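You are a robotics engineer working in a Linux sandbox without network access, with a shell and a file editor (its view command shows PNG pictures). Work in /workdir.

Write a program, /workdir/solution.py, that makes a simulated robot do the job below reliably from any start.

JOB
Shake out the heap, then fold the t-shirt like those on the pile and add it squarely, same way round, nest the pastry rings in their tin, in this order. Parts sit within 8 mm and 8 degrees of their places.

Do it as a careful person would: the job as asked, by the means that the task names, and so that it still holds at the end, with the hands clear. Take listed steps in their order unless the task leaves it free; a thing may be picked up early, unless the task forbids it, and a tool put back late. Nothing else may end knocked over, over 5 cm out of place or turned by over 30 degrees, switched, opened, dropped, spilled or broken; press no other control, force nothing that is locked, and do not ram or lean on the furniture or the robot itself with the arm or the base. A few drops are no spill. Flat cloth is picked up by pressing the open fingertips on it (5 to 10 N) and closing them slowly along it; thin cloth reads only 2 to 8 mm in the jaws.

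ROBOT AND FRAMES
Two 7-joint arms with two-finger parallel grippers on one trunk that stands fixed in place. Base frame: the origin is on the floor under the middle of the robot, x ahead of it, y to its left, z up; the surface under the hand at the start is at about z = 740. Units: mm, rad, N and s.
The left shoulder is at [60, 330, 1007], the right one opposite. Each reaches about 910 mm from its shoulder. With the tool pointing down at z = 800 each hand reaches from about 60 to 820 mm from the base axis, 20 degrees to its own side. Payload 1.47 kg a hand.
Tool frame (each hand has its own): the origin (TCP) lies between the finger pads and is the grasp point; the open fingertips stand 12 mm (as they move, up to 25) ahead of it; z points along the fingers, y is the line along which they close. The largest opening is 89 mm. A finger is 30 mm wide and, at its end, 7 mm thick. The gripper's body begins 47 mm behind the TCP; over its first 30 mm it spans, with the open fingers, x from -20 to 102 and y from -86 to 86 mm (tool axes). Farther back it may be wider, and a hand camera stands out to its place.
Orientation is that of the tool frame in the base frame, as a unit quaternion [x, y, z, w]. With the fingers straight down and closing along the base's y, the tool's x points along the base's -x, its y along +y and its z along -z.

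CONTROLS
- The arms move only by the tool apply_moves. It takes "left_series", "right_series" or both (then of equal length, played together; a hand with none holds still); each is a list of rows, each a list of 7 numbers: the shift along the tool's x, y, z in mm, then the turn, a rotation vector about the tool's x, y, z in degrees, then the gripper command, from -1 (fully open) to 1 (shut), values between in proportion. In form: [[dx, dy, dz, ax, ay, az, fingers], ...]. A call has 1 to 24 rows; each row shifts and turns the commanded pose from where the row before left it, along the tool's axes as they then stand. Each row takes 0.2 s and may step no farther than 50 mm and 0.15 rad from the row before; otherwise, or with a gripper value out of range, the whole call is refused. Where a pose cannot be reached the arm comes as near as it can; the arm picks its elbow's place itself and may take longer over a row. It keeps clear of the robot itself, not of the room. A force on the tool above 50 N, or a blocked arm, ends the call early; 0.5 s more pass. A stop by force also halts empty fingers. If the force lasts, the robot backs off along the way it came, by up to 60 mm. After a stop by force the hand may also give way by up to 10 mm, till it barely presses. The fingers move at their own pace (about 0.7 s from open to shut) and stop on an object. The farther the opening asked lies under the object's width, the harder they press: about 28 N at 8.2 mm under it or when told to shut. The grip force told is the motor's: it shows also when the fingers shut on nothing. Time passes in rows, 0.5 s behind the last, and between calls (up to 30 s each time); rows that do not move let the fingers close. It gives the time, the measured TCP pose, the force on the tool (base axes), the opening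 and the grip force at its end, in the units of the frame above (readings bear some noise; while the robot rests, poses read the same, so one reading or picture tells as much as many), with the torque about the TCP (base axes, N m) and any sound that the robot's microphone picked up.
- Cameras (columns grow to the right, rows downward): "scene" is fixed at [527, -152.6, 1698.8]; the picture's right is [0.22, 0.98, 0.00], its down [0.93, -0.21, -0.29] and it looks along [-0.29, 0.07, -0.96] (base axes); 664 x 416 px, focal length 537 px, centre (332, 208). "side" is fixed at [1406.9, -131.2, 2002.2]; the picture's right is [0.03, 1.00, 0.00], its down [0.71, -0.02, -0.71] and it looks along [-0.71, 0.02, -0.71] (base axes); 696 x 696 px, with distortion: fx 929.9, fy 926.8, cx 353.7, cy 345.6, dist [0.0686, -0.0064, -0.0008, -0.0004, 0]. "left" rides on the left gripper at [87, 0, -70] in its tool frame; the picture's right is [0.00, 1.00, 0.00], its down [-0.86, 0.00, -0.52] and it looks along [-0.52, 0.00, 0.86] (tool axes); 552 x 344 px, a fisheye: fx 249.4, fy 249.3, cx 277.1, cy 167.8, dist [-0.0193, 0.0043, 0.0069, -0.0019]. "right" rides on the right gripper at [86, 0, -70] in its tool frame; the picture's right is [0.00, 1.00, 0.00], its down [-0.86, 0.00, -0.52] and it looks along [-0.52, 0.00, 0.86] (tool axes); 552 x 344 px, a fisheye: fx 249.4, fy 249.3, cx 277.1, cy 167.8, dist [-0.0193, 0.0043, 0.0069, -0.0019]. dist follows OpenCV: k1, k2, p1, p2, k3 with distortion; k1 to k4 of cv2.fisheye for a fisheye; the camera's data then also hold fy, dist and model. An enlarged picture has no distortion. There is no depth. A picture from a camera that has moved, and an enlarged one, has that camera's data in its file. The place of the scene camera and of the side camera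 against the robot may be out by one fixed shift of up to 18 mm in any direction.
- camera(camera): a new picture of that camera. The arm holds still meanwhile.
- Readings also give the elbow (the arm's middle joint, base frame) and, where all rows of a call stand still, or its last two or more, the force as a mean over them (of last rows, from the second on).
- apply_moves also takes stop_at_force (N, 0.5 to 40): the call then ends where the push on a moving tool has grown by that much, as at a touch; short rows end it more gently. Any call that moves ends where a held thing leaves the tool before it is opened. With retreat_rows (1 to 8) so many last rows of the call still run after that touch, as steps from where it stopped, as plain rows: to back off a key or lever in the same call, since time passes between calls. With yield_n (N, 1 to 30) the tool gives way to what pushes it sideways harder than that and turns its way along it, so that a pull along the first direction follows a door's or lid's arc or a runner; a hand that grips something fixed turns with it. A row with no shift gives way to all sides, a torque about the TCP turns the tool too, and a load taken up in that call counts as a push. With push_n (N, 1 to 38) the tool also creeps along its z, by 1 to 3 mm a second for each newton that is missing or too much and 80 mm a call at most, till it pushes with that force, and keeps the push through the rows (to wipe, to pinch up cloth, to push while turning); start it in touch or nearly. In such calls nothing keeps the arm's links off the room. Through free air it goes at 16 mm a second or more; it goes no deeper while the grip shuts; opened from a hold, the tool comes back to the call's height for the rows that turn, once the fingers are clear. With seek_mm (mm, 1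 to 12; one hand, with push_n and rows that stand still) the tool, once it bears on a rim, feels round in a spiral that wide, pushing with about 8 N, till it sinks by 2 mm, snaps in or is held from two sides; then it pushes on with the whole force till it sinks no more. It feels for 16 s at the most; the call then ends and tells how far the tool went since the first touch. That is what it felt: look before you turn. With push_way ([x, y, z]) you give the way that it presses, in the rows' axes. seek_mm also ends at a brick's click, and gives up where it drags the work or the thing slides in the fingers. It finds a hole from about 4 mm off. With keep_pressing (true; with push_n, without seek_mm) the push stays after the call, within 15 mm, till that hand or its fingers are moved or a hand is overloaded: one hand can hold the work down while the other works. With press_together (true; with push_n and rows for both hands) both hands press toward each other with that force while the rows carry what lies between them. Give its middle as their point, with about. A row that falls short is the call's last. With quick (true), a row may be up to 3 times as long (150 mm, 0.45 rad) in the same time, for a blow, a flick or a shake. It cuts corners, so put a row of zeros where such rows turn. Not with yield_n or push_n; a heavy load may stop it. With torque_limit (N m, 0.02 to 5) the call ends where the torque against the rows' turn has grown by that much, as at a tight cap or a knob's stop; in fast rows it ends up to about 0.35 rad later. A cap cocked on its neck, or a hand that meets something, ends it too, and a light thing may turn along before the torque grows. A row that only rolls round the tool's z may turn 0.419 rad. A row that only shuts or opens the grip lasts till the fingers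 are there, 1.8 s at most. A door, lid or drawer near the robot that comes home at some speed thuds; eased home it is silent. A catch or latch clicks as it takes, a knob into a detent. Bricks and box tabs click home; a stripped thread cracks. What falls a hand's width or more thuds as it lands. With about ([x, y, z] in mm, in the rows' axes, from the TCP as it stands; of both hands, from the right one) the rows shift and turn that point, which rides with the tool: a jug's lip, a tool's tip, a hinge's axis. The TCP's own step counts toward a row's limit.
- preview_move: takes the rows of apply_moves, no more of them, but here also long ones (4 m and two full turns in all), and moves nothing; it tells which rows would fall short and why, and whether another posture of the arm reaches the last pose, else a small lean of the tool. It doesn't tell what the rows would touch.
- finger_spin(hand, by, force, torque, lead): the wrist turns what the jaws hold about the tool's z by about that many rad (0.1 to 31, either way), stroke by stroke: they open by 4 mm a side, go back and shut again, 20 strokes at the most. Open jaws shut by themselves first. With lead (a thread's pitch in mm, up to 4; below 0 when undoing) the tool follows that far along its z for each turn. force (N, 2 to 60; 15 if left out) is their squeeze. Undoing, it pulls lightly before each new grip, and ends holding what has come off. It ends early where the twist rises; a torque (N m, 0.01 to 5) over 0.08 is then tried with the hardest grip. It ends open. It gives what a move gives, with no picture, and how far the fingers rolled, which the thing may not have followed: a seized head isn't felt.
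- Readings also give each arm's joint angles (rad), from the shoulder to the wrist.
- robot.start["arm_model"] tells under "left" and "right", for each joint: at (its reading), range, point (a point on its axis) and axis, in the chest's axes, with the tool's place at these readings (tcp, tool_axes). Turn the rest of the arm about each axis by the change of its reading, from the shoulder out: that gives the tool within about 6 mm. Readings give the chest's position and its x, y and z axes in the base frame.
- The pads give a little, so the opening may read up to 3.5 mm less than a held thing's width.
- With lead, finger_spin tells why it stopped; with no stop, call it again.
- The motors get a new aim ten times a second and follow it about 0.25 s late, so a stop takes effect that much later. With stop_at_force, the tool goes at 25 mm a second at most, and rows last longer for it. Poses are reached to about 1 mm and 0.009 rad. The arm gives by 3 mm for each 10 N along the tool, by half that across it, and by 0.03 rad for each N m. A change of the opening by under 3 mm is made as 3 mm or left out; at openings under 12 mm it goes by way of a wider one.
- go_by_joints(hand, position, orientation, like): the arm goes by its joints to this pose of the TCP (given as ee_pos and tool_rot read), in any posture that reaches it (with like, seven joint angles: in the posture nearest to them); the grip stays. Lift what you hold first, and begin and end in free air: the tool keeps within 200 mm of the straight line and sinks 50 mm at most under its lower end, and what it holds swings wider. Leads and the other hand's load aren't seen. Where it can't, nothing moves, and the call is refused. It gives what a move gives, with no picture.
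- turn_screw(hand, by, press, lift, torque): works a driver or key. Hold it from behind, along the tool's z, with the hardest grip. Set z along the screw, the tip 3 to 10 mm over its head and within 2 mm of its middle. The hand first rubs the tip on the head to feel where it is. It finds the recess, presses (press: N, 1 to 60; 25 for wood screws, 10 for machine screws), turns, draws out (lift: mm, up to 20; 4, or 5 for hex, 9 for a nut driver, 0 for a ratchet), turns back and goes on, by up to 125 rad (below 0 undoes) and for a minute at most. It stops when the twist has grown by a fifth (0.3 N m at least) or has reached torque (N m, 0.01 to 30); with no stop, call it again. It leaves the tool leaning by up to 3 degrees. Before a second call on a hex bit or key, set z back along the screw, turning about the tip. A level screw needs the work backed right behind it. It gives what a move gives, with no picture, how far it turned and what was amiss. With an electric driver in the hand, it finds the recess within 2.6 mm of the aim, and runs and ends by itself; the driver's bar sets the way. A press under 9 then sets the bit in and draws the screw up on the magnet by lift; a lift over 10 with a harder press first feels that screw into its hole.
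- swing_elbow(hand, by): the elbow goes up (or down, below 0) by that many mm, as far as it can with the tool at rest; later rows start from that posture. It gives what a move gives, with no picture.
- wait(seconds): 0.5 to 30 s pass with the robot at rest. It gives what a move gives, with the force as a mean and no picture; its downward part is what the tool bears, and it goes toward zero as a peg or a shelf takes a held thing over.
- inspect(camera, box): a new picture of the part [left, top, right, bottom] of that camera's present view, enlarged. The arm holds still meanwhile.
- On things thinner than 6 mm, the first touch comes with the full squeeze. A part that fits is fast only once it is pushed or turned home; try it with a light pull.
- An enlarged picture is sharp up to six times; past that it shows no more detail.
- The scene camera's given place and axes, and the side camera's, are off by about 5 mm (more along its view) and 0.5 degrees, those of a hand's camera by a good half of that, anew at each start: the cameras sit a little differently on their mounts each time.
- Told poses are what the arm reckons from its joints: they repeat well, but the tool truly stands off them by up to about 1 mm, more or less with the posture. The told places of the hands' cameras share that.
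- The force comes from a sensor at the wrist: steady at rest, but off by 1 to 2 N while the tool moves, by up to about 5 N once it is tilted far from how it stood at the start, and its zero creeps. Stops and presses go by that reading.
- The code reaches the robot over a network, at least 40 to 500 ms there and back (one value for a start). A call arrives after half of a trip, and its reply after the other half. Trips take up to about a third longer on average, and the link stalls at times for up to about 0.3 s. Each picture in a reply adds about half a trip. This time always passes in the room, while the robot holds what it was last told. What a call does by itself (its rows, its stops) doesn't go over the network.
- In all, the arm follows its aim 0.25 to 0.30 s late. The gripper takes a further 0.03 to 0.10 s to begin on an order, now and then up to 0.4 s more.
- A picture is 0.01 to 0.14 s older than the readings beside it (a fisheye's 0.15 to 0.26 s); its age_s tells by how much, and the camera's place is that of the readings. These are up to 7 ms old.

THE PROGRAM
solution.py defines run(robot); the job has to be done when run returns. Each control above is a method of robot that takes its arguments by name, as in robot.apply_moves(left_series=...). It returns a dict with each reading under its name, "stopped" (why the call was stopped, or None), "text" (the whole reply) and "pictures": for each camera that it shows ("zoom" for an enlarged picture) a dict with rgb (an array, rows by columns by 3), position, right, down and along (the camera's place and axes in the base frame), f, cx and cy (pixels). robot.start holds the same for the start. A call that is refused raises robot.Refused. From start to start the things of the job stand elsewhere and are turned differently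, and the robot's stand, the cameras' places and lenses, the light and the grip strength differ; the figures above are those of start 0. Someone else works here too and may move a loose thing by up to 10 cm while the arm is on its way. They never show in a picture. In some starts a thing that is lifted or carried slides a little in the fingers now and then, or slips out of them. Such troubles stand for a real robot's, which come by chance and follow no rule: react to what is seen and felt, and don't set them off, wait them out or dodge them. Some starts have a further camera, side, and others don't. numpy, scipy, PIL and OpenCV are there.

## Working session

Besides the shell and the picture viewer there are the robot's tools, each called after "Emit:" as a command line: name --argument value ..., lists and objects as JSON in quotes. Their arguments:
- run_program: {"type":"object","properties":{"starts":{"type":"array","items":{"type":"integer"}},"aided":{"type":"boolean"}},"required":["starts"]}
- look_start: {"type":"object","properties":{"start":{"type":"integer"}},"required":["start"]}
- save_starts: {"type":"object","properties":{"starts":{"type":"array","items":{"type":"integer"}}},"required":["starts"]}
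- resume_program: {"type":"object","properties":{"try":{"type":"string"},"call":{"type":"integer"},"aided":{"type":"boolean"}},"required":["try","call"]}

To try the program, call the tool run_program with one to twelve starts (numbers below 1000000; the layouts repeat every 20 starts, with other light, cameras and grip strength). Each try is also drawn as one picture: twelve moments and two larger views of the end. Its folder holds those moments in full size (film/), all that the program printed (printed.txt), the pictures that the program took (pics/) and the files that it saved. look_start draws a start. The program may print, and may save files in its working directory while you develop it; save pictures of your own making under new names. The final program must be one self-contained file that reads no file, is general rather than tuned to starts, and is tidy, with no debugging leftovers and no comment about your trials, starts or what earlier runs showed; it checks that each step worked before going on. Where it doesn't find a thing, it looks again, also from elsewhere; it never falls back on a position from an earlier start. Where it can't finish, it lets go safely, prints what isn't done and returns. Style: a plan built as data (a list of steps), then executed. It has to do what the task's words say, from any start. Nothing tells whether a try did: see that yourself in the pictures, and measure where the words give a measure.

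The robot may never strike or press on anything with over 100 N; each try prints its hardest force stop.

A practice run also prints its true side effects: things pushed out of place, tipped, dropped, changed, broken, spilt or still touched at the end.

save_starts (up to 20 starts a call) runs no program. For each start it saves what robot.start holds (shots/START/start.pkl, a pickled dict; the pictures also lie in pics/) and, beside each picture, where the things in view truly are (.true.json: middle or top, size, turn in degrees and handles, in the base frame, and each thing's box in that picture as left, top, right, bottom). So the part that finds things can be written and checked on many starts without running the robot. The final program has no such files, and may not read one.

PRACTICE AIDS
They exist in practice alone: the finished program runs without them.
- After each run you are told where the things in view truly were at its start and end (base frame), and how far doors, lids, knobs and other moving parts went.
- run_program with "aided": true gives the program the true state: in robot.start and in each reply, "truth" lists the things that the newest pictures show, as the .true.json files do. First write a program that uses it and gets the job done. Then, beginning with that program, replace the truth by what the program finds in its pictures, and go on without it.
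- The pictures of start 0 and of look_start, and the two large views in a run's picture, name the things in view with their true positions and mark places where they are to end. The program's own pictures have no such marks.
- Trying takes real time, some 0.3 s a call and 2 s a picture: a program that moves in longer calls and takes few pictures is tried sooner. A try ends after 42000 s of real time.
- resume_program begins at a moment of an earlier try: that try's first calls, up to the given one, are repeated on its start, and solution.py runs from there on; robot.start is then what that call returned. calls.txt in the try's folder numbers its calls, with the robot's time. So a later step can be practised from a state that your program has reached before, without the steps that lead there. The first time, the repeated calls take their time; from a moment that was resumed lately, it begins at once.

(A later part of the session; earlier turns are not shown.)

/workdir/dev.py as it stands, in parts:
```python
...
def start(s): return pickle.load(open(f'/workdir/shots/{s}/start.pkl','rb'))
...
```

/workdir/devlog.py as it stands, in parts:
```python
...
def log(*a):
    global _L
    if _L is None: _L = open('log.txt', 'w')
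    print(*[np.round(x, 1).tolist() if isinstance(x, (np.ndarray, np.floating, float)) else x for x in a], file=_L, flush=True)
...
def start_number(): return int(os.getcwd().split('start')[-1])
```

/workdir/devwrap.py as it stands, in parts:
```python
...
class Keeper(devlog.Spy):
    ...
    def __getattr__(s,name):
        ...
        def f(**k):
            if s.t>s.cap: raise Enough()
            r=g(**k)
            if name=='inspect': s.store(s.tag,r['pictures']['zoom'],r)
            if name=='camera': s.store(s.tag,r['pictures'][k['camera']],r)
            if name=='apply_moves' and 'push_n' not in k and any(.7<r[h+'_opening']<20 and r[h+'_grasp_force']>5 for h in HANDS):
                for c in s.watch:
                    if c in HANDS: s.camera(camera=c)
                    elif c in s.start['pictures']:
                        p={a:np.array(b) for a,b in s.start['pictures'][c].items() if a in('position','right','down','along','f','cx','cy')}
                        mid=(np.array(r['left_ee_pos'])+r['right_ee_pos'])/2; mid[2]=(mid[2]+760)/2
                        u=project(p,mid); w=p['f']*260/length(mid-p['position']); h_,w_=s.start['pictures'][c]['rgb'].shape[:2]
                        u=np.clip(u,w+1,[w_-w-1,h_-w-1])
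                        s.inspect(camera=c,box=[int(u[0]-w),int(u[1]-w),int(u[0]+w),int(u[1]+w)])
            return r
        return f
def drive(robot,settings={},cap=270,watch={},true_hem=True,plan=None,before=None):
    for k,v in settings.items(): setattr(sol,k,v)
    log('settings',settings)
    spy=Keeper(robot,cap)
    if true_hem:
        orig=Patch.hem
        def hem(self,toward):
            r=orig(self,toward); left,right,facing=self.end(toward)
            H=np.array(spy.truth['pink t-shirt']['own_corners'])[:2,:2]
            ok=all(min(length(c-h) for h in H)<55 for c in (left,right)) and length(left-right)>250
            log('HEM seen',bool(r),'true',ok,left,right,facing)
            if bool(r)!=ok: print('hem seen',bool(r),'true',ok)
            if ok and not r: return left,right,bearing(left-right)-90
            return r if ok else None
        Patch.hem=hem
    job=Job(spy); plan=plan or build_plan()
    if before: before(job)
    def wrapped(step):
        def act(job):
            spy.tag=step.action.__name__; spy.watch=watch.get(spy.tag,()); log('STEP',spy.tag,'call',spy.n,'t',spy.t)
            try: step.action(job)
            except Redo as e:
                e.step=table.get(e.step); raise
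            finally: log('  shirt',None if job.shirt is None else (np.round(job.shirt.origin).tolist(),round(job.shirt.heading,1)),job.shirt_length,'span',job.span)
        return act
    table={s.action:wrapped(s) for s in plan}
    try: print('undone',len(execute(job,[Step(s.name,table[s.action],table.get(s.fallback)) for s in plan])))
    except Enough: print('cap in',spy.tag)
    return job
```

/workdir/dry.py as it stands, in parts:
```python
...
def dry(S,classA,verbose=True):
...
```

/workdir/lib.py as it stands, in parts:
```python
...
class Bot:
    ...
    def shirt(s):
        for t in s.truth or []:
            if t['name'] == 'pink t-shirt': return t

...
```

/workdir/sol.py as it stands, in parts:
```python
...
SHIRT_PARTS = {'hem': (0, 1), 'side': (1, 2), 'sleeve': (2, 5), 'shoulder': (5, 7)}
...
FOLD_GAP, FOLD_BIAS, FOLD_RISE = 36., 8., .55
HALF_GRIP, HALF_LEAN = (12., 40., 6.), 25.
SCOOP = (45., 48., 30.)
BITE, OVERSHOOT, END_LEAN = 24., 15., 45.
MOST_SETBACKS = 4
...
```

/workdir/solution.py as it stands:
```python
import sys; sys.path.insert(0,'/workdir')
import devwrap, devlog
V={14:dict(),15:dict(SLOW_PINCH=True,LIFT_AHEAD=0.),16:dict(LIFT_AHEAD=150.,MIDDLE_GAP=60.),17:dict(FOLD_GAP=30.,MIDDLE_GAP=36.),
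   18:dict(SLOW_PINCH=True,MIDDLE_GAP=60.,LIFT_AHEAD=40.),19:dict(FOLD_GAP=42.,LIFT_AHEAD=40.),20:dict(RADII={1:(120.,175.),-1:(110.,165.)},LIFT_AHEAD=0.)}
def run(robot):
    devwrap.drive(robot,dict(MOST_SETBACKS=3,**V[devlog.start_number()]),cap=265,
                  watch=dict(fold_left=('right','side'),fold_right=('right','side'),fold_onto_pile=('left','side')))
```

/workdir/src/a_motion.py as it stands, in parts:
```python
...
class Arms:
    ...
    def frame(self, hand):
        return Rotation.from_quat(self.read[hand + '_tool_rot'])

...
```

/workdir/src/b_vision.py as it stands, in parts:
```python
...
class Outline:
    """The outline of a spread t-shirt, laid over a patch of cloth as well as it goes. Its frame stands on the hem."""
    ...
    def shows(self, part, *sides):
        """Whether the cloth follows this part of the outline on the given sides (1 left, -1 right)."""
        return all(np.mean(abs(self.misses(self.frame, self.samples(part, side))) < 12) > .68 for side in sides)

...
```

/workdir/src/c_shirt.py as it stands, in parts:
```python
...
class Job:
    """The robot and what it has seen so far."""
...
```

```bash
cd /workdir; python3 - <<'E'
s=open('devwrap.py').read()
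a=s.index("    if true_hem:"); b=s.index("    job=Job(spy)")
s=s[:a]+'''    init=Outline.__init__
    def logged(self,patch):
        init(self,patch); log('   FIT',self.frame.origin,self.frame.heading,'area',patch.area,'print',patch.face_up,{p:[int(self.shows(p,k)) for k in (1,-1)] for p in SHIRT_PARTS})
    Outline.__init__=logged
'''+s[b:]
s=s.replace("true_hem=True,","")
s=s.replace("""                for c in s.watch:
""","""                for c in s.watch:
                    if c=='side' and c not in s.start['pictures']: c='scene'
""")
s=s.replace("""log('  shirt',None if job.shirt is None else (np.round(job.shirt.origin).tolist(),round(job.shirt.heading,1)),job.shirt_length,'span',job.span)""","log('  folded',job.folded,'pile',job.pile,'span',job.span)")
open('devwrap.py','w').write(s)
E
cat > wrap012.py <<'E'
import sys; sys.path.insert(0,'/workdir')
import devwrap, devlog
V={21:dict(),22:dict(SCOOP=(35.,38.,28.),HALF_GRIP=(20.,50.,0.)),23:dict(SCOOP=(55.,52.,35.),HALF_GRIP=(8.,44.,10.)),24:dict(SCOOP=(35.,60.,20.),OVERSHOOT=30.),
   25:dict(SCOOP=(55.,52.,35.),HALF_GRIP=(20.,50.,0.),FOLD_RISE=.7),26:dict(SCOOP=(35.,38.,28.),HALF_GRIP=(8.,44.,10.),END_LEAN=35.),27:dict(SCOOP=(25.,64.,8.),FOLD_RISE=.7)}
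def run(robot):
    devwrap.drive(robot,dict(MOST_SETBACKS=2,**V[devlog.start_number()]),cap=270,
                  watch=dict(fold_first_side=('side',),fold_second_side=('side',),fold_in_half=('right','side'),add_to_pile=('left','side')))
E
cp wrap012.py solution.py; for s in 1 2 3 4 6 7; do python3 dry.py $s 0 | cut -c1-150; done
python3 - <<'E'
import sys; sys.path.insert(0,'/workdir')
import os; os.chdir('/tmp')
import dry, devwrap, sol, fake
# wrapper smoke test
orig=sol.execute
class Stop(Exception): pass
def grab(job,plan):
    raise Stop(job.arms.robot)
sol.execute=grab
try: dry.dry(1,0,False)
except Stop as e: f=e.args[0]
sol.execute=orig
f.Refused=Exception
pic=f.pic
def p2(s,r):
    return pic(s,r)
j=devwrap.drive(f,dict(MOST_SETBACKS=2),cap=270,watch=dict(add_to_pile=('left',)))
os.system('grep -E "FIT|STEP" log.txt | cut -c1-170')
E
```

```text
1 [] 148.0 64 Frame(origin=array([ 323.33222952, -147.23214996]), heading=np.float64(-83.87179133090099))
2 [] 147.8 64 Frame(origin=array([ 323.33222952, -147.23214996]), heading=np.float64(-83.87179133090099))
3 [] 147.8 64 Frame(origin=array([ 323.33222952, -147.23214996]), heading=np.float64(-83.87179133090099))
4 [] 147.8 64 Frame(origin=array([ 323.33222952, -147.23214996]), heading=np.float64(-83.87179133090099))
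6 [] 148.0 64 Frame(origin=array([ 323.33222952, -147.23214996]), heading=np.float64(-83.87179133090099))
  call 61 reach left 0 2.57 (array([567.,   4., 863.]), array([ 0.46,  0.36, -0.01,  2.1 , -1.32,  0.03, -0.22]))
  call 62 reach left 0 2.57 (array([466.,  49., 914.]), array([ 0.48, -0.05, -0.  ,  2.42, -1.92,  0.05,  0.4 ]))
7 [] 147.8 64 Frame(origin=array([ 323.33222952, -147.23214996]), heading=np.float64(-83.87179133090099))
STEP survey call 0 t 0
STEP shake_heap call 4 t 1.0
STEP take_a_corner call 8 t 11.2
STEP take_the_far_corner call 13 t 21.3
STEP spread_till_the_hem_shows call 19 t 36.0
   FIT [401.1, -507.1] 115.6 area 78708.0 print False {'hem': [1, 1], 'side': [0, 1], 'sleeve': [0, 0], 'shoulder': [0, 0]}
   FIT [578.0, -367.0] 180.0 area 120788.0 print False {'hem': [1, 1], 'side': [1, 1], 'sleeve': [0, 0], 'shoulder': [0, 0]}
STEP lay_flat call 30 t 64.4
   FIT [248.7, -327.4] 2.0 area 142352.0 print True {'hem': [1, 1], 'side': [1, 1], 'sleeve': [1, 1], 'shoulder': [1, 1]}
STEP fold_first_side call 36 t 81.2
   FIT [323.6, -147.2] -83.9 area 108452.0 print False {'hem': [1, 0], 'side': [1, 0], 'sleeve': [1, 0], 'shoulder': [1, 1]}
STEP fold_second_side call 43 t 99.5
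STEP fold_in_half call 49 t 112.4
STEP add_to_pile call 54 t 124.7
undone 0
```

Emit:
run_program --starts '[21,22,23,24,25,26,27]' --aided true

```text
start 21: the program ran to its end; ended at 270 s after 103 calls; force stops 2, the hardest at 50 N; side effects: class tee is still touched; picture: runs/012_start21/film.png
truly, at the start (base frame, mm): pink t-shirt middle [494.0, -325.0, 775.0], its own corners (two of the hem, then the upper outer ends) [[428.0, -321.0, 741.0], [486.0, -320.0, 741.0], [528.0, -420.0, 741.0], [439.0, -247.0, 746.0]], the middle of its top edge [580.0, -326.0, 750.0], 19% lying open; ring tin middle [489.0, 75.0, 751.0], turned -102.0 degrees; largest pastry ring middle [373.0, 73.0, 756.0], turned -108.0 degrees; large pastry ring middle [325.0, -51.0, 756.0], turned -74.0 degrees; medium pastry ring middle [263.0, 26.0, 756.0], turned -89.0 degrees; small pastry ring middle [404.0, 158.0, 756.0], turned -69.0 degrees; smallest pastry ring middle [326.0, 161.0, 756.0], turned -56.0 degrees; folded pink t-shirt middle [686.0, -41.0, 771.0], turned -92.0 degrees; folded pink t-shirt middle [684.0, -40.0, 750.0], turned -95.0 degrees
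truly, at the end (base frame, mm): pink t-shirt middle [348.0, -303.0, 751.0], its own corners (two of the hem, then the upper outer ends) [[300.0, -185.0, 742.0], [242.0, -154.0, 749.0], [251.0, -480.0, 756.0], [571.0, -232.0, 747.0]], the middle of its top edge [439.0, -444.0, 742.0], 52% lying open; ring tin middle [489.0, 75.0, 751.0], turned -102.0 degrees; largest pastry ring middle [373.0, 73.0, 756.0], turned -108.0 degrees; large pastry ring middle [325.0, -51.0, 756.0], turned -74.0 degrees; medium pastry ring middle [263.0, 26.0, 756.0], turned -89.0 degrees; small pastry ring middle [404.0, 158.0, 756.0], turned -69.0 degrees; smallest pastry ring middle [326.0, 161.0, 756.0], turned -56.0 degrees; folded pink t-shirt middle [686.0, -41.0, 771.0], turned -92.0 degrees; folded pink t-shirt middle [684.0, -40.0, 750.0], turned -95.0 degrees; checked napkin middle [839.0, -331.0, 765.0], its own corners [[832.0, -343.0, 741.0], [762.0, -426.0, 748.0], [949.0, -332.0, 744.0], [888.0, -226.0, 740.0]], 19% lying open
fold it in half: stopped in row 5 (right hand): the force on the tool passed its limit at 50 N (the readings are from after the stop) (hand on the other arm); the commanded pose is now the measured one
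spread the t-shirt: the hem does not show
cap in take_the_far_corner

start 22: the program crashed; ended at 144 s after 59 calls; force stops 2, the hardest at 59 N; side effects: none; picture: runs/012_start22/film.png
truly, at the start (base frame, mm): pink t-shirt middle [486.0, -335.0, 775.0], its own corners (two of the hem, then the upper outer ends) [[552.0, -339.0, 741.0], [494.0, -340.0, 741.0], [451.0, -241.0, 741.0], [541.0, -414.0, 746.0]], the middle of its top edge [400.0, -335.0, 750.0], 19% lying open; ring tin middle [403.0, -33.0, 751.0], turned -63.0 degrees; largest pastry ring middle [412.0, 79.0, 756.0], turned -96.0 degrees; large pastry ring middle [302.0, -19.0, 756.0], turned -77.0 degrees; medium pastry ring middle [333.0, 60.0, 756.0], turned -84.0 degrees; small pastry ring middle [428.0, 148.0, 756.0], turned -75.0 degrees; smallest pastry ring middle [284.0, 38.0, 756.0], turned -81.0 degrees; folded pink t-shirt middle [646.0, 10.0, 771.0], turned -101.0 degrees; folded pink t-shirt middle [644.0, 10.0, 750.0], turned -104.0 degrees
truly, at the end (base frame, mm): pink t-shirt middle [339.0, -378.0, 747.0], its own corners (two of the hem, then the upper outer ends) [[322.0, -158.0, 748.0], [344.0, -151.0, 752.0], [299.0, -483.0, 763.0], [403.0, -502.0, 753.0]], the middle of its top edge [352.0, -574.0, 742.0], 48% lying open; ring tin middle [403.0, -33.0, 751.0], turned -63.0 degrees; largest pastry ring middle [412.0, 79.0, 756.0], turned -96.0 degrees; large pastry ring middle [302.0, -19.0, 756.0], turned -77.0 degrees; medium pastry ring middle [333.0, 60.0, 756.0], turned -84.0 degrees; small pastry ring middle [428.0, 148.0, 756.0], turned -75.0 degrees; smallest pastry ring middle [284.0, 38.0, 756.0], turned -81.0 degrees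; folded pink t-shirt middle [646.0, 10.0, 771.0], turned -101.0 degrees; folded pink t-shirt middle [644.0, 10.0, 750.0], turned -104.0 degrees; white truffle middle [283.0, -615.0, 753.0], turned -90.0 degrees
"<frozen runpy>", line 88, in _run_code
  File "solution.py", line 6, in run
    devwrap.drive(robot,dict(MOST_SETBACKS=2,**V[devlog.start_number()]),cap=270,
    ~~~~~~~~~~~~~^^^^^^^^^^^^^^^^^^^^^^^^^^^^^^^^^^^^^^^^^^^^^^^^^^^^^^^^^^^^^^^^
                  watch=dict(fold_first_side=('side',),fold_second_side=('side',),fold_in_half=('right','side'),add_to_pile=('left','side')))
                  ^^^^^^^^^^^^^^^^^^^^^^^^^^^^^^^^^^^^^^^^^^^^^^^^^^^^^^^^^^^^^^^^^^^^^^^^^^^^^^^^^^^^^^^^^^^^^^^^^^^^^^^^^^^^^^^^^^^^^^^^^^^
  File "/workdir/devwrap.py", line 52, in drive
    try: print('undone',len(execute(job,[Step(s.name,table[s.action],table.get(s.fallback)) for s in plan])))
                            ~~~~~~~^^^^^^^^^^^^^^^^^^^^^^^^^^^^^^^^^^^^^^^^^^^^^^^^^^^^^^^^^^^^^^^^^^^^^^^^
  File "/workdir/sol.py", line 757, in execute
    step.action(job)
    ~~~~~~~~~~~^^^^^
  File "/workdir/devwrap.py", line 46, in act
    try: step.action(job)
         ~~~~~~~~~~~^^^^^
  File "/workdir/sol.py", line 560, in take_a_corner
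    cloth = job.look_at_cloth(first=job.letting_go(HANDS, 50) + [{LEFT: PARKED[LEFT]}])
  File "/workdir/sol.py", line 417, in look_at_cloth
    view = TopView(self.picture_from(hand, viewpoint(xy, height, 0. if hand == RIGHT else -55.), first), z)
                   ~~~~~~~~~~~~~~~~~^^^^^^^^^^^^^^^^^^^^^^^^^^^^^^^^^^^^^^^^^^^^^^^^^^^^^^^^^^^^^^^^^^^
  File "/workdir/sol.py", line 412, in picture_from
    self.arms.take_posture(hand, goal)
    ~~~~~~~~~~~~~~~~~~~~~~^^^^^^^^^^^^
  File "/workdir/sol.py", line 195, in take_posture
    self.call('go_by_joints', hand=hand, position=goal[:3].tolist(), like=like.tolist(),
    ~~~~~~~~~^^^^^^^^^^^^^^^^^^^^^^^^^^^^^^^^^^^^^^^^^^^^^^^^^^^^^^^^^^^^^^^^^^^^^^^^^^^
              orientation=self.reachable_frame(hand, goal).as_quat().tolist())
              ^^^^^^^^^^^^^^^^^^^^^^^^^^^^^^^^^^^^^^^^^^^^^^^^^^^^^^^^^^^^^^^^
  File "/workdir/sol.py", line 117, in call
    reply = getattr(self.robot, name)(**arguments)
  File "/workdir/devwrap.py", line 18, in f
    r=g(**k)
  File "/workdir/devlog.py", line 21, in g
    r = f(**k); s.keep(r); s.t = r.get('time', s.t)
           ~~~~~~~~~~~~^^
Refused: it found no way there; nothing moved

start 23: the program ran to its end; ended at 271 s after 101 calls; force stops 1, the hardest at 57 N; side effects: none; picture: runs/012_start23/film.png
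truly, at the start (base frame, mm): pink t-shirt middle [486.0, -335.0, 775.0], its own corners (two of the hem, then the upper outer ends) [[552.0, -339.0, 741.0], [494.0, -340.0, 741.0], [451.0, -241.0, 741.0], [541.0, -413.0, 746.0]], the middle of its top edge [400.0, -335.0, 750.0], 19% lying open; ring tin middle [384.0, -54.0, 751.0], turned -116.0 degrees; largest pastry ring middle [428.0, 75.0, 756.0], turned -79.0 degrees; large pastry ring middle [293.0, -50.0, 756.0], turned -78.0 degrees; medium pastry ring middle [262.0, 59.0, 756.0], turned -81.0 degrees; small pastry ring middle [352.0, 136.0, 756.0], turned -77.0 degrees; smallest pastry ring middle [360.0, 66.0, 756.0], turned -111.0 degrees; folded pink t-shirt middle [634.0, -9.0, 771.0], turned -88.0 degrees; folded pink t-shirt middle [632.0, -6.0, 750.0], turned -91.0 degrees; espresso cup middle [353.0, -638.0, 764.0], turned 90.0 degrees; white truffle middle [283.0, -615.0, 753.0], turned -90.0 degrees; mini tartlet middle [283.0, -688.0, 751.0], turned -90.0 degrees; mini canele middle [355.0, -725.0, 756.0], turned -90.0 degrees
truly, at the end (base frame, mm): pink t-shirt middle [329.0, -375.0, 748.0], its own corners (two of the hem, then the upper outer ends) [[310.0, -161.0, 745.0], [318.0, -160.0, 766.0], [300.0, -478.0, 766.0], [407.0, -486.0, 754.0]], the middle of its top edge [354.0, -565.0, 742.0], 45% lying open; ring tin middle [384.0, -54.0, 751.0], turned -116.0 degrees; largest pastry ring middle [428.0, 75.0, 756.0], turned -79.0 degrees; large pastry ring middle [293.0, -50.0, 756.0], turned -78.0 degrees; medium pastry ring middle [262.0, 59.0, 756.0], turned -81.0 degrees; small pastry ring middle [352.0, 136.0, 756.0], turned -77.0 degrees; smallest pastry ring middle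 [360.0, 66.0, 756.0], turned -111.0 degrees; espresso cup middle [353.0, -638.0, 764.0], turned 90.0 degrees; white truffle middle [284.0, -619.0, 753.0], turned -89.0 degrees; mini tartlet middle [283.0, -688.0, 751.0], turned -90.0 degrees; folded pink t-shirt middle [634.0, -9.0, 771.0], turned -88.0 degrees; folded pink t-shirt middle [632.0, -6.0, 750.0], turned -91.0 degrees; mini canele middle [355.0, -725.0, 756.0], turned -90.0 degrees; pistachio cake middle [283.0, -765.0, 749.0], turned -90.0 degrees; mousse glass middle [355.0, -800.0, 763.0], turned -90.0 degrees
spread the t-shirt: the hem does not show
fold it in half: a pose is out of reach
cap in take_a_corner

start 24: the program ran to its end; ended at 216 s after 79 calls; force stops 0; side effects: class tee is still touched; picture: runs/012_start24/film.png
truly, at the start (base frame, mm): pink t-shirt middle [486.0, -335.0, 775.0], its own corners (two of the hem, then the upper outer ends) [[552.0, -339.0, 741.0], [494.0, -340.0, 741.0], [451.0, -241.0, 741.0], [541.0, -414.0, 746.0]], the middle of its top edge [400.0, -335.0, 750.0], 19% lying open; ring tin middle [395.0, -61.0, 751.0], turned -59.0 degrees; largest pastry ring middle [502.0, 71.0, 756.0], turned -84.0 degrees; large pastry ring middle [403.0, 36.0, 756.0], turned -75.0 degrees; medium pastry ring middle [330.0, 39.0, 756.0], turned -106.0 degrees; small pastry ring middle [370.0, 110.0, 756.0], turned -77.0 degrees; smallest pastry ring middle [303.0, 135.0, 756.0], turned -65.0 degrees; folded pink t-shirt middle [680.0, -33.0, 771.0], turned -86.0 degrees; folded pink t-shirt middle [681.0, -27.0, 750.0], turned -88.0 degrees; espresso cup middle [353.0, -638.0, 764.0], turned 90.0 degrees; white truffle middle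 [283.0, -615.0, 753.0], turned -90.0 degrees
truly, at the end (base frame, mm): pink t-shirt middle [327.0, -403.0, 748.0], its own corners (two of the hem, then the upper outer ends) [[251.0, -185.0, 742.0], [404.0, -389.0, 752.0], [302.0, -521.0, 766.0], [520.0, -299.0, 742.0]], the middle of its top edge [411.0, -537.0, 742.0], 57% lying open; ring tin middle [395.0, -61.0, 751.0], turned -59.0 degrees; largest pastry ring middle [502.0, 71.0, 756.0], turned -84.0 degrees; large pastry ring middle [403.0, 36.0, 756.0], turned -75.0 degrees; medium pastry ring middle [330.0, 39.0, 756.0], turned -106.0 degrees; small pastry ring middle [370.0, 110.0, 756.0], turned -77.0 degrees; smallest pastry ring middle [303.0, 135.0, 756.0], turned -65.0 degrees; folded pink t-shirt middle [680.0, -33.0, 771.0], turned -86.0 degrees; folded pink t-shirt middle [681.0, -27.0, 750.0], turned -88.0 degrees; checked napkin middle [838.0, -331.0, 766.0], its own corners [[832.0, -343.0, 741.0], [761.0, -419.0, 746.0], [949.0, -332.0, 744.0], [888.0, -226.0, 740.0]], 19% lying open; espresso cup middle [353.0, -638.0, 764.0], turned 90.0 degrees; white truffle middle [283.0, -617.0, 753.0], turned -89.0 degrees; mini tartlet middle [283.0, -688.0, 751.0], turned -90.0 degrees; mini canele middle [355.0, -725.0, 756.0], turned -90.0 degrees
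spread the t-shirt: the hem does not show
spread the t-shirt: the cloth slipped out
spread the t-shirt: the hem does not show
undone 6

start 25: the program crashed; ended at 112 s after 41 calls; force stops 0; side effects: class tee is still touched; picture: runs/012_start25/film.png
truly, at the start (base frame, mm): pink t-shirt middle [494.0, -325.0, 775.0], its own corners (two of the hem, then the upper outer ends) [[428.0, -321.0, 741.0], [486.0, -320.0, 741.0], [529.0, -419.0, 741.0], [439.0, -247.0, 746.0]], the middle of its top edge [580.0, -325.0, 750.0], 19% lying open; ring tin middle [405.0, -54.0, 751.0], turned -101.0 degrees; largest pastry ring middle [394.0, 68.0, 756.0], turned -108.0 degrees; large pastry ring middle [323.0, -22.0, 756.0], turned -95.0 degrees; medium pastry ring middle [315.0, 64.0, 756.0], turned -54.0 degrees; small pastry ring middle [408.0, 138.0, 756.0], turned -104.0 degrees; smallest pastry ring middle [284.0, 160.0, 756.0], turned -97.0 degrees; folded pink t-shirt middle [611.0, -72.0, 771.0], turned -78.0 degrees; folded pink t-shirt middle [610.0, -62.0, 750.0], turned -81.0 degrees
truly, at the end (base frame, mm): pink t-shirt middle [622.0, -402.0, 956.0], its own corners (two of the hem, then the upper outer ends) [[641.0, -190.0, 998.0], [602.0, -164.0, 858.0], [612.0, -482.0, 741.0], [640.0, -521.0, 938.0]], the middle of its top edge [620.0, -595.0, 975.0], 15% lying open; ring tin middle [405.0, -54.0, 751.0], turned -101.0 degrees; largest pastry ring middle [394.0, 68.0, 756.0], turned -108.0 degrees; large pastry ring middle [323.0, -22.0, 756.0], turned -95.0 degrees; medium pastry ring middle [315.0, 64.0, 756.0], turned -54.0 degrees; small pastry ring middle [408.0, 138.0, 756.0], turned -104.0 degrees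; smallest pastry ring middle [284.0, 160.0, 756.0], turned -97.0 degrees; folded pink t-shirt middle [611.0, -72.0, 771.0], turned -78.0 degrees; leaflet middle [784.0, -750.0, 873.0], turned -90.0 degrees; folded pink t-shirt middle [610.0, -62.0, 750.0], turned -81.0 degrees; checked napkin middle [838.0, -330.0, 765.0], its own corners [[832.0, -343.0, 741.0], [761.0, -424.0, 746.0], [949.0, -332.0, 744.0], [888.0, -226.0, 740.0]], 19% lying open; serving board middle [528.0, -778.0, 747.0], turned -90.0 degrees; espresso cup middle [353.0, -638.0, 764.0], turned 90.0 degrees
^^^^^^^^^^^^^^^^^^^^^^^^
  File "/workdir/sol.py", line 757, in execute
    step.action(job)
    ~~~~~~~~~~~^^^^^
  File "/workdir/devwrap.py", line 46, in act
    try: step.action(job)
         ~~~~~~~~~~~^^^^^
  File "/workdir/sol.py", line 660, in fold_first_side
    flip_by_fold_line(job)
    ~~~~~~~~~~~~~~~~~^^^^^
  File "/workdir/sol.py", line 645, in flip_by_fold_line
    job.hang_and_lay(span, (-90, -90), 335, {LEFT: (252, -176, 772), RIGHT: (266, 772)}, min(-178, job.clear_of_pile(8)) - span / 2)
    ~~~~~~~~~~~~~~~~^^^^^^^^^^^^^^^^^^^^^^^^^^^^^^^^^^^^^^^^^^^^^^^^^^^^^^^^^^^^^^^^^^^^^^^^^^^^^^^^^^^^^^^^^^^^^^^^^^^^^^^^^^^^^^^^
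  File "/workdir/sol.py", line 527, in hang_and_lay
    self.go({hand: to(at(now[hand], lifted)) for hand in HANDS},
    ~~~~~~~^^^^^^^^^^^^^^^^^^^^^^^^^^^^^^^^^^^^^^^^^^^^^^^^^^^^^
            {hand: to((middle + at(sum(top.values()) / 2, 0)) / 2 + SIDE[hand] * half_turned + 1060 * UP) for hand in HANDS},
            ^^^^^^^^^^^^^^^^^^^^^^^^^^^^^^^^^^^^^^^^^^^^^^^^^^^^^^^^^^^^^^^^^^^^^^^^^^^^^^^^^^^^^^^^^^^^^^^^^^^^^^^^^^^^^^^^^
            {hand: to(top[hand], spin, (0, 0)) for hand, spin in zip(HANDS, spins)}, *shaking(top, (45, 0, 0)),
            ^^^^^^^^^^^^^^^^^^^^^^^^^^^^^^^^^^^^^^^^^^^^^^^^^^^^^^^^^^^^^^^^^^^^^^^^^^^^^^^^^^^^^^^^^^^^^^^^^^^
            {**{hand: to(p) for hand, p in abreast(start_x, start_z).items()}, 'step': 60}, step=BRISK)
            ^^^^^^^^^^^^^^^^^^^^^^^^^^^^^^^^^^^^^^^^^^^^^^^^^^^^^^^^^^^^^^^^^^^^^^^^^^^^^^^^^^^^^^^^^^^
  File "/workdir/sol.py", line 406, in go
    if not self.arms.move(*legs, **options):
           ~~~~~~~~~~~~~~^^^^^^^^^^^^^^^^^^
  File "/workdir/sol.py", line 172, in move
    stopped = self.call('apply_moves', **series, **options)['stopped']
              ~~~~~~~~~^^^^^^^^^^^^^^^^^^^^^^^^^^^^^^^^^^^^
  File "/workdir/sol.py", line 117, in call
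    reply = getattr(self.robot, name)(**arguments)
  File "/workdir/devwrap.py", line 30, in f
    s.inspect(camera=c,box=[int(u[0]-w),int(u[1]-w),int(u[0]+w),int(u[1]+w)])
    ~~~~~~~~~^^^^^^^^^^^^^^^^^^^^^^^^^^^^^^^^^^^^^^^^^^^^^^^^^^^^^^^^^^^^^^^^
  File "/workdir/devwrap.py", line 18, in f
    r=g(**k)
  File "/workdir/devlog.py", line 21, in g
    r = f(**k); s.keep(r); s.t = r.get('time', s.t)
           ~~~~~~~~~~~~^^
Refused: -156 is not a number from 0 to 696

start 26: the program ran to its end; ended at 272 s after 101 calls; force stops 1, the hardest at 51 N; side effects: class tee is still touched; picture: runs/012_start26/film.png
truly, at the start (base frame, mm): pink t-shirt middle [494.0, -325.0, 775.0], its own corners (two of the hem, then the upper outer ends) [[428.0, -321.0, 741.0], [486.0, -320.0, 741.0], [529.0, -419.0, 741.0], [439.0, -247.0, 746.0]], the middle of its top edge [580.0, -325.0, 750.0], 19% lying open; ring tin middle [467.0, -33.0, 751.0], turned -69.0 degrees; largest pastry ring middle [388.0, 84.0, 756.0], turned -94.0 degrees; large pastry ring middle [323.0, -40.0, 756.0], turned -82.0 degrees; medium pastry ring middle [298.0, 51.0, 756.0], turned -85.0 degrees; small pastry ring middle [457.0, 87.0, 756.0], turned -118.0 degrees; smallest pastry ring middle [432.0, 166.0, 756.0], turned -107.0 degrees; folded pink t-shirt middle [670.0, -4.0, 771.0], turned -99.0 degrees; folded pink t-shirt middle [668.0, -6.0, 750.0], turned -101.0 degrees; espresso cup middle [353.0, -638.0, 764.0], turned 90.0 degrees; white truffle middle [283.0, -615.0, 753.0], turned -90.0 degrees
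truly, at the end (base frame, mm): pink t-shirt middle [310.0, -390.0, 750.0], its own corners (two of the hem, then the upper outer ends) [[420.0, -318.0, 757.0], [265.0, -146.0, 742.0], [431.0, -317.0, 750.0], [260.0, -475.0, 753.0]], the middle of its top edge [375.0, -536.0, 742.0], 47% lying open; ring tin middle [467.0, -33.0, 751.0], turned -69.0 degrees; largest pastry ring middle [388.0, 84.0, 756.0], turned -94.0 degrees; large pastry ring middle [323.0, -40.0, 756.0], turned -82.0 degrees; medium pastry ring middle [298.0, 51.0, 756.0], turned -85.0 degrees; small pastry ring middle [457.0, 87.0, 756.0], turned -118.0 degrees; smallest pastry ring middle [432.0, 166.0, 756.0], turned -107.0 degrees; white truffle middle [284.0, -617.0, 753.0], turned -89.0 degrees; espresso cup middle [353.0, -638.0, 764.0], turned 90.0 degrees; mini tartlet middle [283.0, -688.0, 751.0], turned -90.0 degrees; mini canele middle [355.0, -725.0, 756.0], turned -90.0 degrees; pistachio cake middle [283.0, -765.0, 749.0], turned -90.0 degrees; serving board middle [528.0, -778.0, 747.0], turned -90.0 degrees; folded pink t-shirt middle [668.0, -6.0, 750.0], turned -101.0 degrees; folded pink t-shirt middle [670.0, -4.0, 771.0], turned -99.0 degrees
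fold it in half: a pose is out of reach
cap in spread_till_the_hem_shows

start 27: the program ran to its end; ended at 251 s after 104 calls; force stops 0; side effects: none; picture: runs/012_start27/film.png
truly, at the start (base frame, mm): pink t-shirt middle [494.0, -325.0, 775.0], its own corners (two of the hem, then the upper outer ends) [[428.0, -321.0, 741.0], [486.0, -320.0, 741.0], [528.0, -420.0, 741.0], [439.0, -247.0, 746.0]], the middle of its top edge [580.0, -326.0, 750.0], 19% lying open; ring tin middle [380.0, -33.0, 751.0], turned -98.0 degrees; largest pastry ring middle [390.0, 78.0, 756.0], turned -76.0 degrees; large pastry ring middle [297.0, -23.0, 756.0], turned -88.0 degrees; medium pastry ring middle [302.0, 57.0, 756.0], turned -101.0 degrees; small pastry ring middle [359.0, 168.0, 756.0], turned -87.0 degrees; smallest pastry ring middle [251.0, 137.0, 756.0], turned -101.0 degrees; folded pink t-shirt middle [608.0, -20.0, 771.0], turned -114.0 degrees; folded pink t-shirt middle [606.0, -11.0, 750.0], turned -116.0 degrees
truly, at the end (base frame, mm): pink t-shirt middle [642.0, -32.0, 794.0], its own corners (two of the hem, then the upper outer ends) [[646.0, -53.0, 789.0], [594.0, -34.0, 789.0], [681.0, -129.0, 753.0], [746.0, 60.0, 748.0]], the middle of its top edge [707.0, -103.0, 746.0], 31% lying open; ring tin middle [380.0, -33.0, 751.0], turned -98.0 degrees; largest pastry ring middle [390.0, 78.0, 756.0], turned -76.0 degrees; large pastry ring middle [297.0, -23.0, 756.0], turned -88.0 degrees; medium pastry ring middle [302.0, 57.0, 756.0], turned -101.0 degrees; small pastry ring middle [359.0, 168.0, 756.0], turned -87.0 degrees; smallest pastry ring middle [251.0, 137.0, 756.0], turned -101.0 degrees; folded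 pink t-shirt middle [608.0, -20.0, 771.0], turned -114.0 degrees; folded pink t-shirt middle [606.0, -11.0, 750.0], turned -116.0 degrees; espresso cup middle [353.0, -638.0, 764.0], turned 90.0 degrees; white truffle middle [283.0, -615.0, 753.0], turned -90.0 degrees; mini tartlet middle [283.0, -688.0, 751.0], turned -90.0 degrees; mini canele middle [355.0, -725.0, 756.0], turned -90.0 degrees; pistachio cake middle [283.0, -765.0, 749.0], turned -90.0 degrees; mousse glass middle [355.0, -800.0, 763.0], turned -90.0 degrees
take the far corner: stopped in row 14 (left hand): the held thing left the tool; the commanded pose is now the measured one
spread the t-shirt: the hem does not show
undone 0
```

```bash
cd /workdir; ls; wc -l src/*.py; ls runs | tail -30; nproc
```

```text
__pycache__
build.sh
core.py
dev.py
devlog.py
devwrap.py
dry.py
exp004.py
exp007.py
exp008.py
exp009.py
fake.py
kin.py
lib.py
mont.py
pics
pinches.py
runs
rv.py
shots
sol.py
solution.py
src
src_011
start0
viz
wrap010k.py
wrap011.py
wrap012.py
  222 src/a_motion.py
  153 src/b_vision.py
  375 src/c_shirt.py
   37 src/z_plan.py
  787 total
008_start8
008_start9
009_start0
009_start1
009_start2
009_start3
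009_start4
009_start5
009_start6
010_start0
010_start1
010_start12
010_start13
010_start18
010_start5
010_start7
011_start14
011_start15
011_start16
011_start17
011_start18
011_start19
011_start20
012_start21
012_start22
012_start23
012_start24
012_start25
012_start26
012_start27
2
```

```bash
cd /workdir; cat src/a_motion.py
```

```text
from collections import namedtuple

import cv2
import numpy as np
from scipy import ndimage
from scipy.optimize import least_squares
from scipy.spatial.transform import Rotation

LEFT, RIGHT = HANDS = ('left', 'right')
OTHER = {LEFT: RIGHT, RIGHT: LEFT}
SIDE = {LEFT: 1, RIGHT: -1}
SHOULDER = {hand: np.array([60., 330. * SIDE[hand], 1007.]) for hand in HANDS}
CAMERA_ON_TOOL = np.array([86.5, 0., -70.])
FULL_GAP = 88.7
TABLE = 740.
TIP, FINGER = 24., 7.
UP = np.array([0., 0., 1.])
FAST, BRISK = 125., 80.
AREA_X, AREA_Y = (222., 720.), (-580., -115.)
PILE_TOP = 782.
FOLDED = np.array([229., 189.])
HALF_SHIRT = np.array([(0, 0), (0, 159), (252, 159), (247, 202), (323, 240), (390, 122), (430, 50), (419, 0)], float)
SHIRT_PARTS = {'hem': (0, 1), 'side': (1, 2), 'sleeve': (2, 5), 'shoulder': (5, 7)}
HEM_CORNER, SLEEVE_TIP, NECK_CORNER = HALF_SHIRT[[1, 4, 6]]
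WIDEST_SPAN = 435.
HEM_FLAP, PAST_NECK, STRIP_WIDTH, HEM_HALF = 85., 47., 190., 76.
FOLD_GAP, FOLD_BIAS, FOLD_RISE = 36., 8., .55
HALF_GRIP, HALF_LEAN = (12., 40., 6.), 25.
SCOOP = (45., 48., 30.)
BITE, OVERSHOOT, END_LEAN = 24., 15., 45.
MOST_SETBACKS = 4
POINTING_DOWN = Rotation.from_euler('x', 180, degrees=True)


def unit(degrees):
    return np.array([np.cos(np.radians(degrees)), np.sin(np.radians(degrees))])


def bearing(v):
    return float(np.degrees(np.arctan2(v[1], v[0])))


def length(v):
    return float(np.linalg.norm(v))


def wrap(angle, around=0., period=360.):
    """The angle plus as many periods as bring it nearest to `around`."""
    return around + (angle - around + period / 2) % period - period / 2


def at(xy, z):
    return np.array([xy[0], xy[1], z], float)


def outward(hand, xy):
    return bearing(np.asarray(xy)[:2] - SHOULDER[hand][:2])


def tool_frame(spin, lean):
    """Fingers down, camera toward the bearing `spin`, then the fingers tipped toward `lean` (degrees)."""
    tip = Rotation.from_rotvec([lean[1], -lean[0], 0.], degrees=True)
    return tip * Rotation.from_euler('z', spin, degrees=True) * POINTING_DOWN


def lean_needed(hand, place, lean=(0., 0.)):
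    """How much the tool has to lean outward, on top of `lean`, for the wrist to stay within the arm's length."""
    more = np.arange(0., 80., .5)
    leans = np.radians(np.asarray(lean) + more[:, None] * unit(outward(hand, place)))
    tilt = np.linalg.norm(leans, axis=1, keepdims=True)
    ways = np.hstack([leans * np.sinc(tilt / np.pi), -np.cos(tilt)])
    wrist = place - 269 * ways - SHOULDER[hand]
    along = (wrist * ways).sum(1)
    across = np.linalg.norm(wrist - along[:, None] * ways, axis=1)
    return float(more[np.argmin(np.maximum(np.hypot(along, across - 76), 634.))])


def to(place=None, spin=None, lean=None, gap=None):
    """A goal for one hand; what is left out stays as it is."""
    nan = float('nan')
    return np.r_[[nan] * 3 if place is None else place, nan if spin is None else spin,
                 [nan] * 2 if lean is None else lean, nan if gap is None else gap].astype(float)


def fingertips(place, spin, lean, gap=None):
    """The goal that puts the tips of the nearly closed fingers at `place`."""
    return to(place - TIP * tool_frame(spin, lean).apply(UP), spin, lean, gap)


def scooping(xy, z, gap, lean, heading, spin):
    """The goal that leans the fingers toward `heading`, the lower one ending over xy with its lowest edge at z."""
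    sin, cos = np.sin(np.radians(lean)), np.cos(np.radians(lean))
    place = at(xy + unit(heading) * (gap / 2 * cos - TIP * sin), z + TIP * cos + (gap / 2 + FINGER) * sin)
    return to(place, spin, lean * unit(heading), gap)


PARKED = {LEFT: to([330, 20, 1050], -55, (0, 0)), RIGHT: to([330, -540, 1120], 0, (0, 0))}


class Arms:
    """Moves both hands along paths given in the base frame. A pose is x, y, z, spin, lean (2), gap."""

    def __init__(self, robot):
        self.robot = robot
        self.read = dict(robot.start)
        self.pose = {}
        for hand in HANDS:
            frame = self.frame(hand)
            way = frame.apply(UP)
            lean = np.degrees(np.arccos(np.clip(-way[2], -1, 1))) * unit(bearing(way))
            spin = bearing((tool_frame(0., lean) * POINTING_DOWN).inv().apply(frame.apply([1., 0., 0.])))
            wrist = outward(hand, self.place(hand)) + SIDE[hand] * np.degrees(self.read[hand + '_joint angles'][6])
            gap = self.opening(hand) if self.read[hand + '_grasp_force'] < 5 else 0.
            self.pose[hand] = to(self.place(hand), wrap(spin, wrist), lean, gap)

    def call(self, name, **arguments):
        reply = getattr(self.robot, name)(**arguments)
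        self.read.update(reply)
        return reply

    def place(self, hand):
        return np.array(self.read[hand + '_ee_pos'], float)

    def frame(self, hand):
        return Rotation.from_quat(self.read[hand + '_tool_rot'])

    def opening(self, hand):
        return self.read[hand + '_opening']

    @staticmethod
    def reachable_frame(hand, pose):
        more = lean_needed(hand, pose[:3], pose[4:6])
        return tool_frame(pose[3], pose[4:6] + more * unit(outward(hand, pose)))

    def spread(self, poses, leg, step, turn):
        """The poses, one per row, that lead from `poses` through a leg at the given pace."""
        goals = {h: np.where(np.isnan(leg.get(h, to())), p, leg.get(h, to())) for h, p in poses.items()}
        share = np.linspace(0, 1, 25)
        cost = np.full(len(share) - 1, 1e-9)
        for h in poses:
            line = poses[h] + share[:, None] * (goals[h] - poses[h])
            frames = Rotation.concatenate([self.reachable_frame(h, p) for p in line])
            cost = np.maximum.reduce([cost, np.linalg.norm(np.diff(line[:, :3], axis=0), axis=1) / step,
                                      (frames[:-1].inv() * frames[1:]).magnitude() / turn])
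        rows = max(leg.get('rows', 1), int(np.ceil(cost.sum() - 1e-3)))
        stops = np.interp(np.arange(1, rows + 1) / rows, np.r_[0, np.cumsum(cost)] / cost.sum(), share)
        return [{h: poses[h] + s * (goals[h] - poses[h]) for h in poses} for s in stops]

    def move(self, *legs, step=48., **options):
        """Plays legs ({hand: goal}, with 'rows' to slow one down). Tells whether all of them ran."""
        quick = step > 50 or any(leg.get('step', 0) > 50 for leg in legs)
        most_step, most_turn = (149., .448) if quick else (49.8, .149)
        track = [{h: self.pose[h] for h in HANDS if any(h in leg for leg in legs)}]
        for leg in legs:
            pace = leg.get('step', step)
            track += self.spread(track[-1], leg, pace, min(.4, max(.135, pace / 300)) if quick else .135)
        if quick:
            options['quick'] = True
        for first in range(1, len(track), 24):
            part = track[first:first + 24]
            series = {}
            for h in part[0]:
                place, frame, rows = self.place(h), self.frame(h), []
                for pose in (poses[h] for poses in part):
                    shift = frame.inv().apply(pose[:3] - place)
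                    twist = (frame.inv() * self.reachable_frame(h, pose)).as_rotvec()
                    shift *= most_step / max(most_step, length(shift))
                    twist *= most_turn / max(most_turn, length(twist))
                    rows.append([*shift, *np.degrees(twist), np.clip(1 - 2 * pose[6] / FULL_GAP, -1, 1)])
                    place, frame = place + frame.apply(shift), frame * Rotation.from_rotvec(twist)
                series[h + '_series'] = np.round(rows, 5).tolist()
            stopped = self.call('apply_moves', **series, **options)['stopped']
            if 'push_n' not in options:
                stopped = stopped or any(length(p[:3] - self.place(h)) > 18 for h, p in part[-1].items())
            for h in part[0]:
                if stopped:
                    poses = [poses[h] for poses in track[first - 1:first + 24]]
                    self.pose[h] = min(poses[::-1], key=lambda p: length(p[:3] - self.place(h))).copy()
                else:
                    self.pose[h] = part[-1][h].copy()
                if stopped or 'push_n' in options:
                    self.pose[h][:3] = self.place(h)
            if stopped:
                return False
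        return True

    def askew(self, hand):
        """Whether the elbow has wandered off to one side."""
        return abs(self.read[hand + '_joint angles'][2]) > .42

    def take_posture(self, hand, goal):
        """Goes to a pose with the elbow up and the wrist unwound."""
        out = outward(hand, goal)
        like = np.radians([-SIDE[hand] * out, -25, 0, 110, 0, 70, SIDE[hand] * (goal[3] - out)])
        self.call('go_by_joints', hand=hand, position=goal[:3].tolist(), like=like.tolist(),
                  orientation=self.reachable_frame(hand, goal).as_quat().tolist())
        self.pose[hand][:6] = goal[:6]


def viewpoint(xy, height, spin):
    """The goal that puts the hand's camera straight over xy, with the fingers out of its view."""
    lean = 22. * unit(spin)
    return to(at(xy, TABLE + height) - tool_frame(spin, lean).apply(CAMERA_ON_TOOL), spin, lean, FULL_GAP)


def project(picture, points):
    """Pixels of base-frame points in an enlarged (undistorted) picture."""
    d = np.asarray(points, float) - picture['position']
    depth = np.maximum(d @ np.asarray(picture['along']), 1.)
    return np.stack([picture['f'] * (d @ np.asarray(picture['right'])) / depth + picture['cx'],
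                     picture['f'] * (d @ np.asarray(picture['down'])) / depth + picture['cy']], -1)


def unproject(picture, pixels, z):
    """Where the rays through pixels meet the level plane at height z."""
    pixels = np.asarray(pixels, float)
    ray = (np.asarray(picture['along']) + (pixels[..., :1] - picture['cx']) / picture['f'] * picture['right']
           + (pixels[..., 1:] - picture['cy']) / picture['f'] * picture['down'])
    origin = np.asarray(picture['position'], float)
    return origin[:2] + ray[..., :2] * (z - origin[2]) / ray[..., 2:]
```

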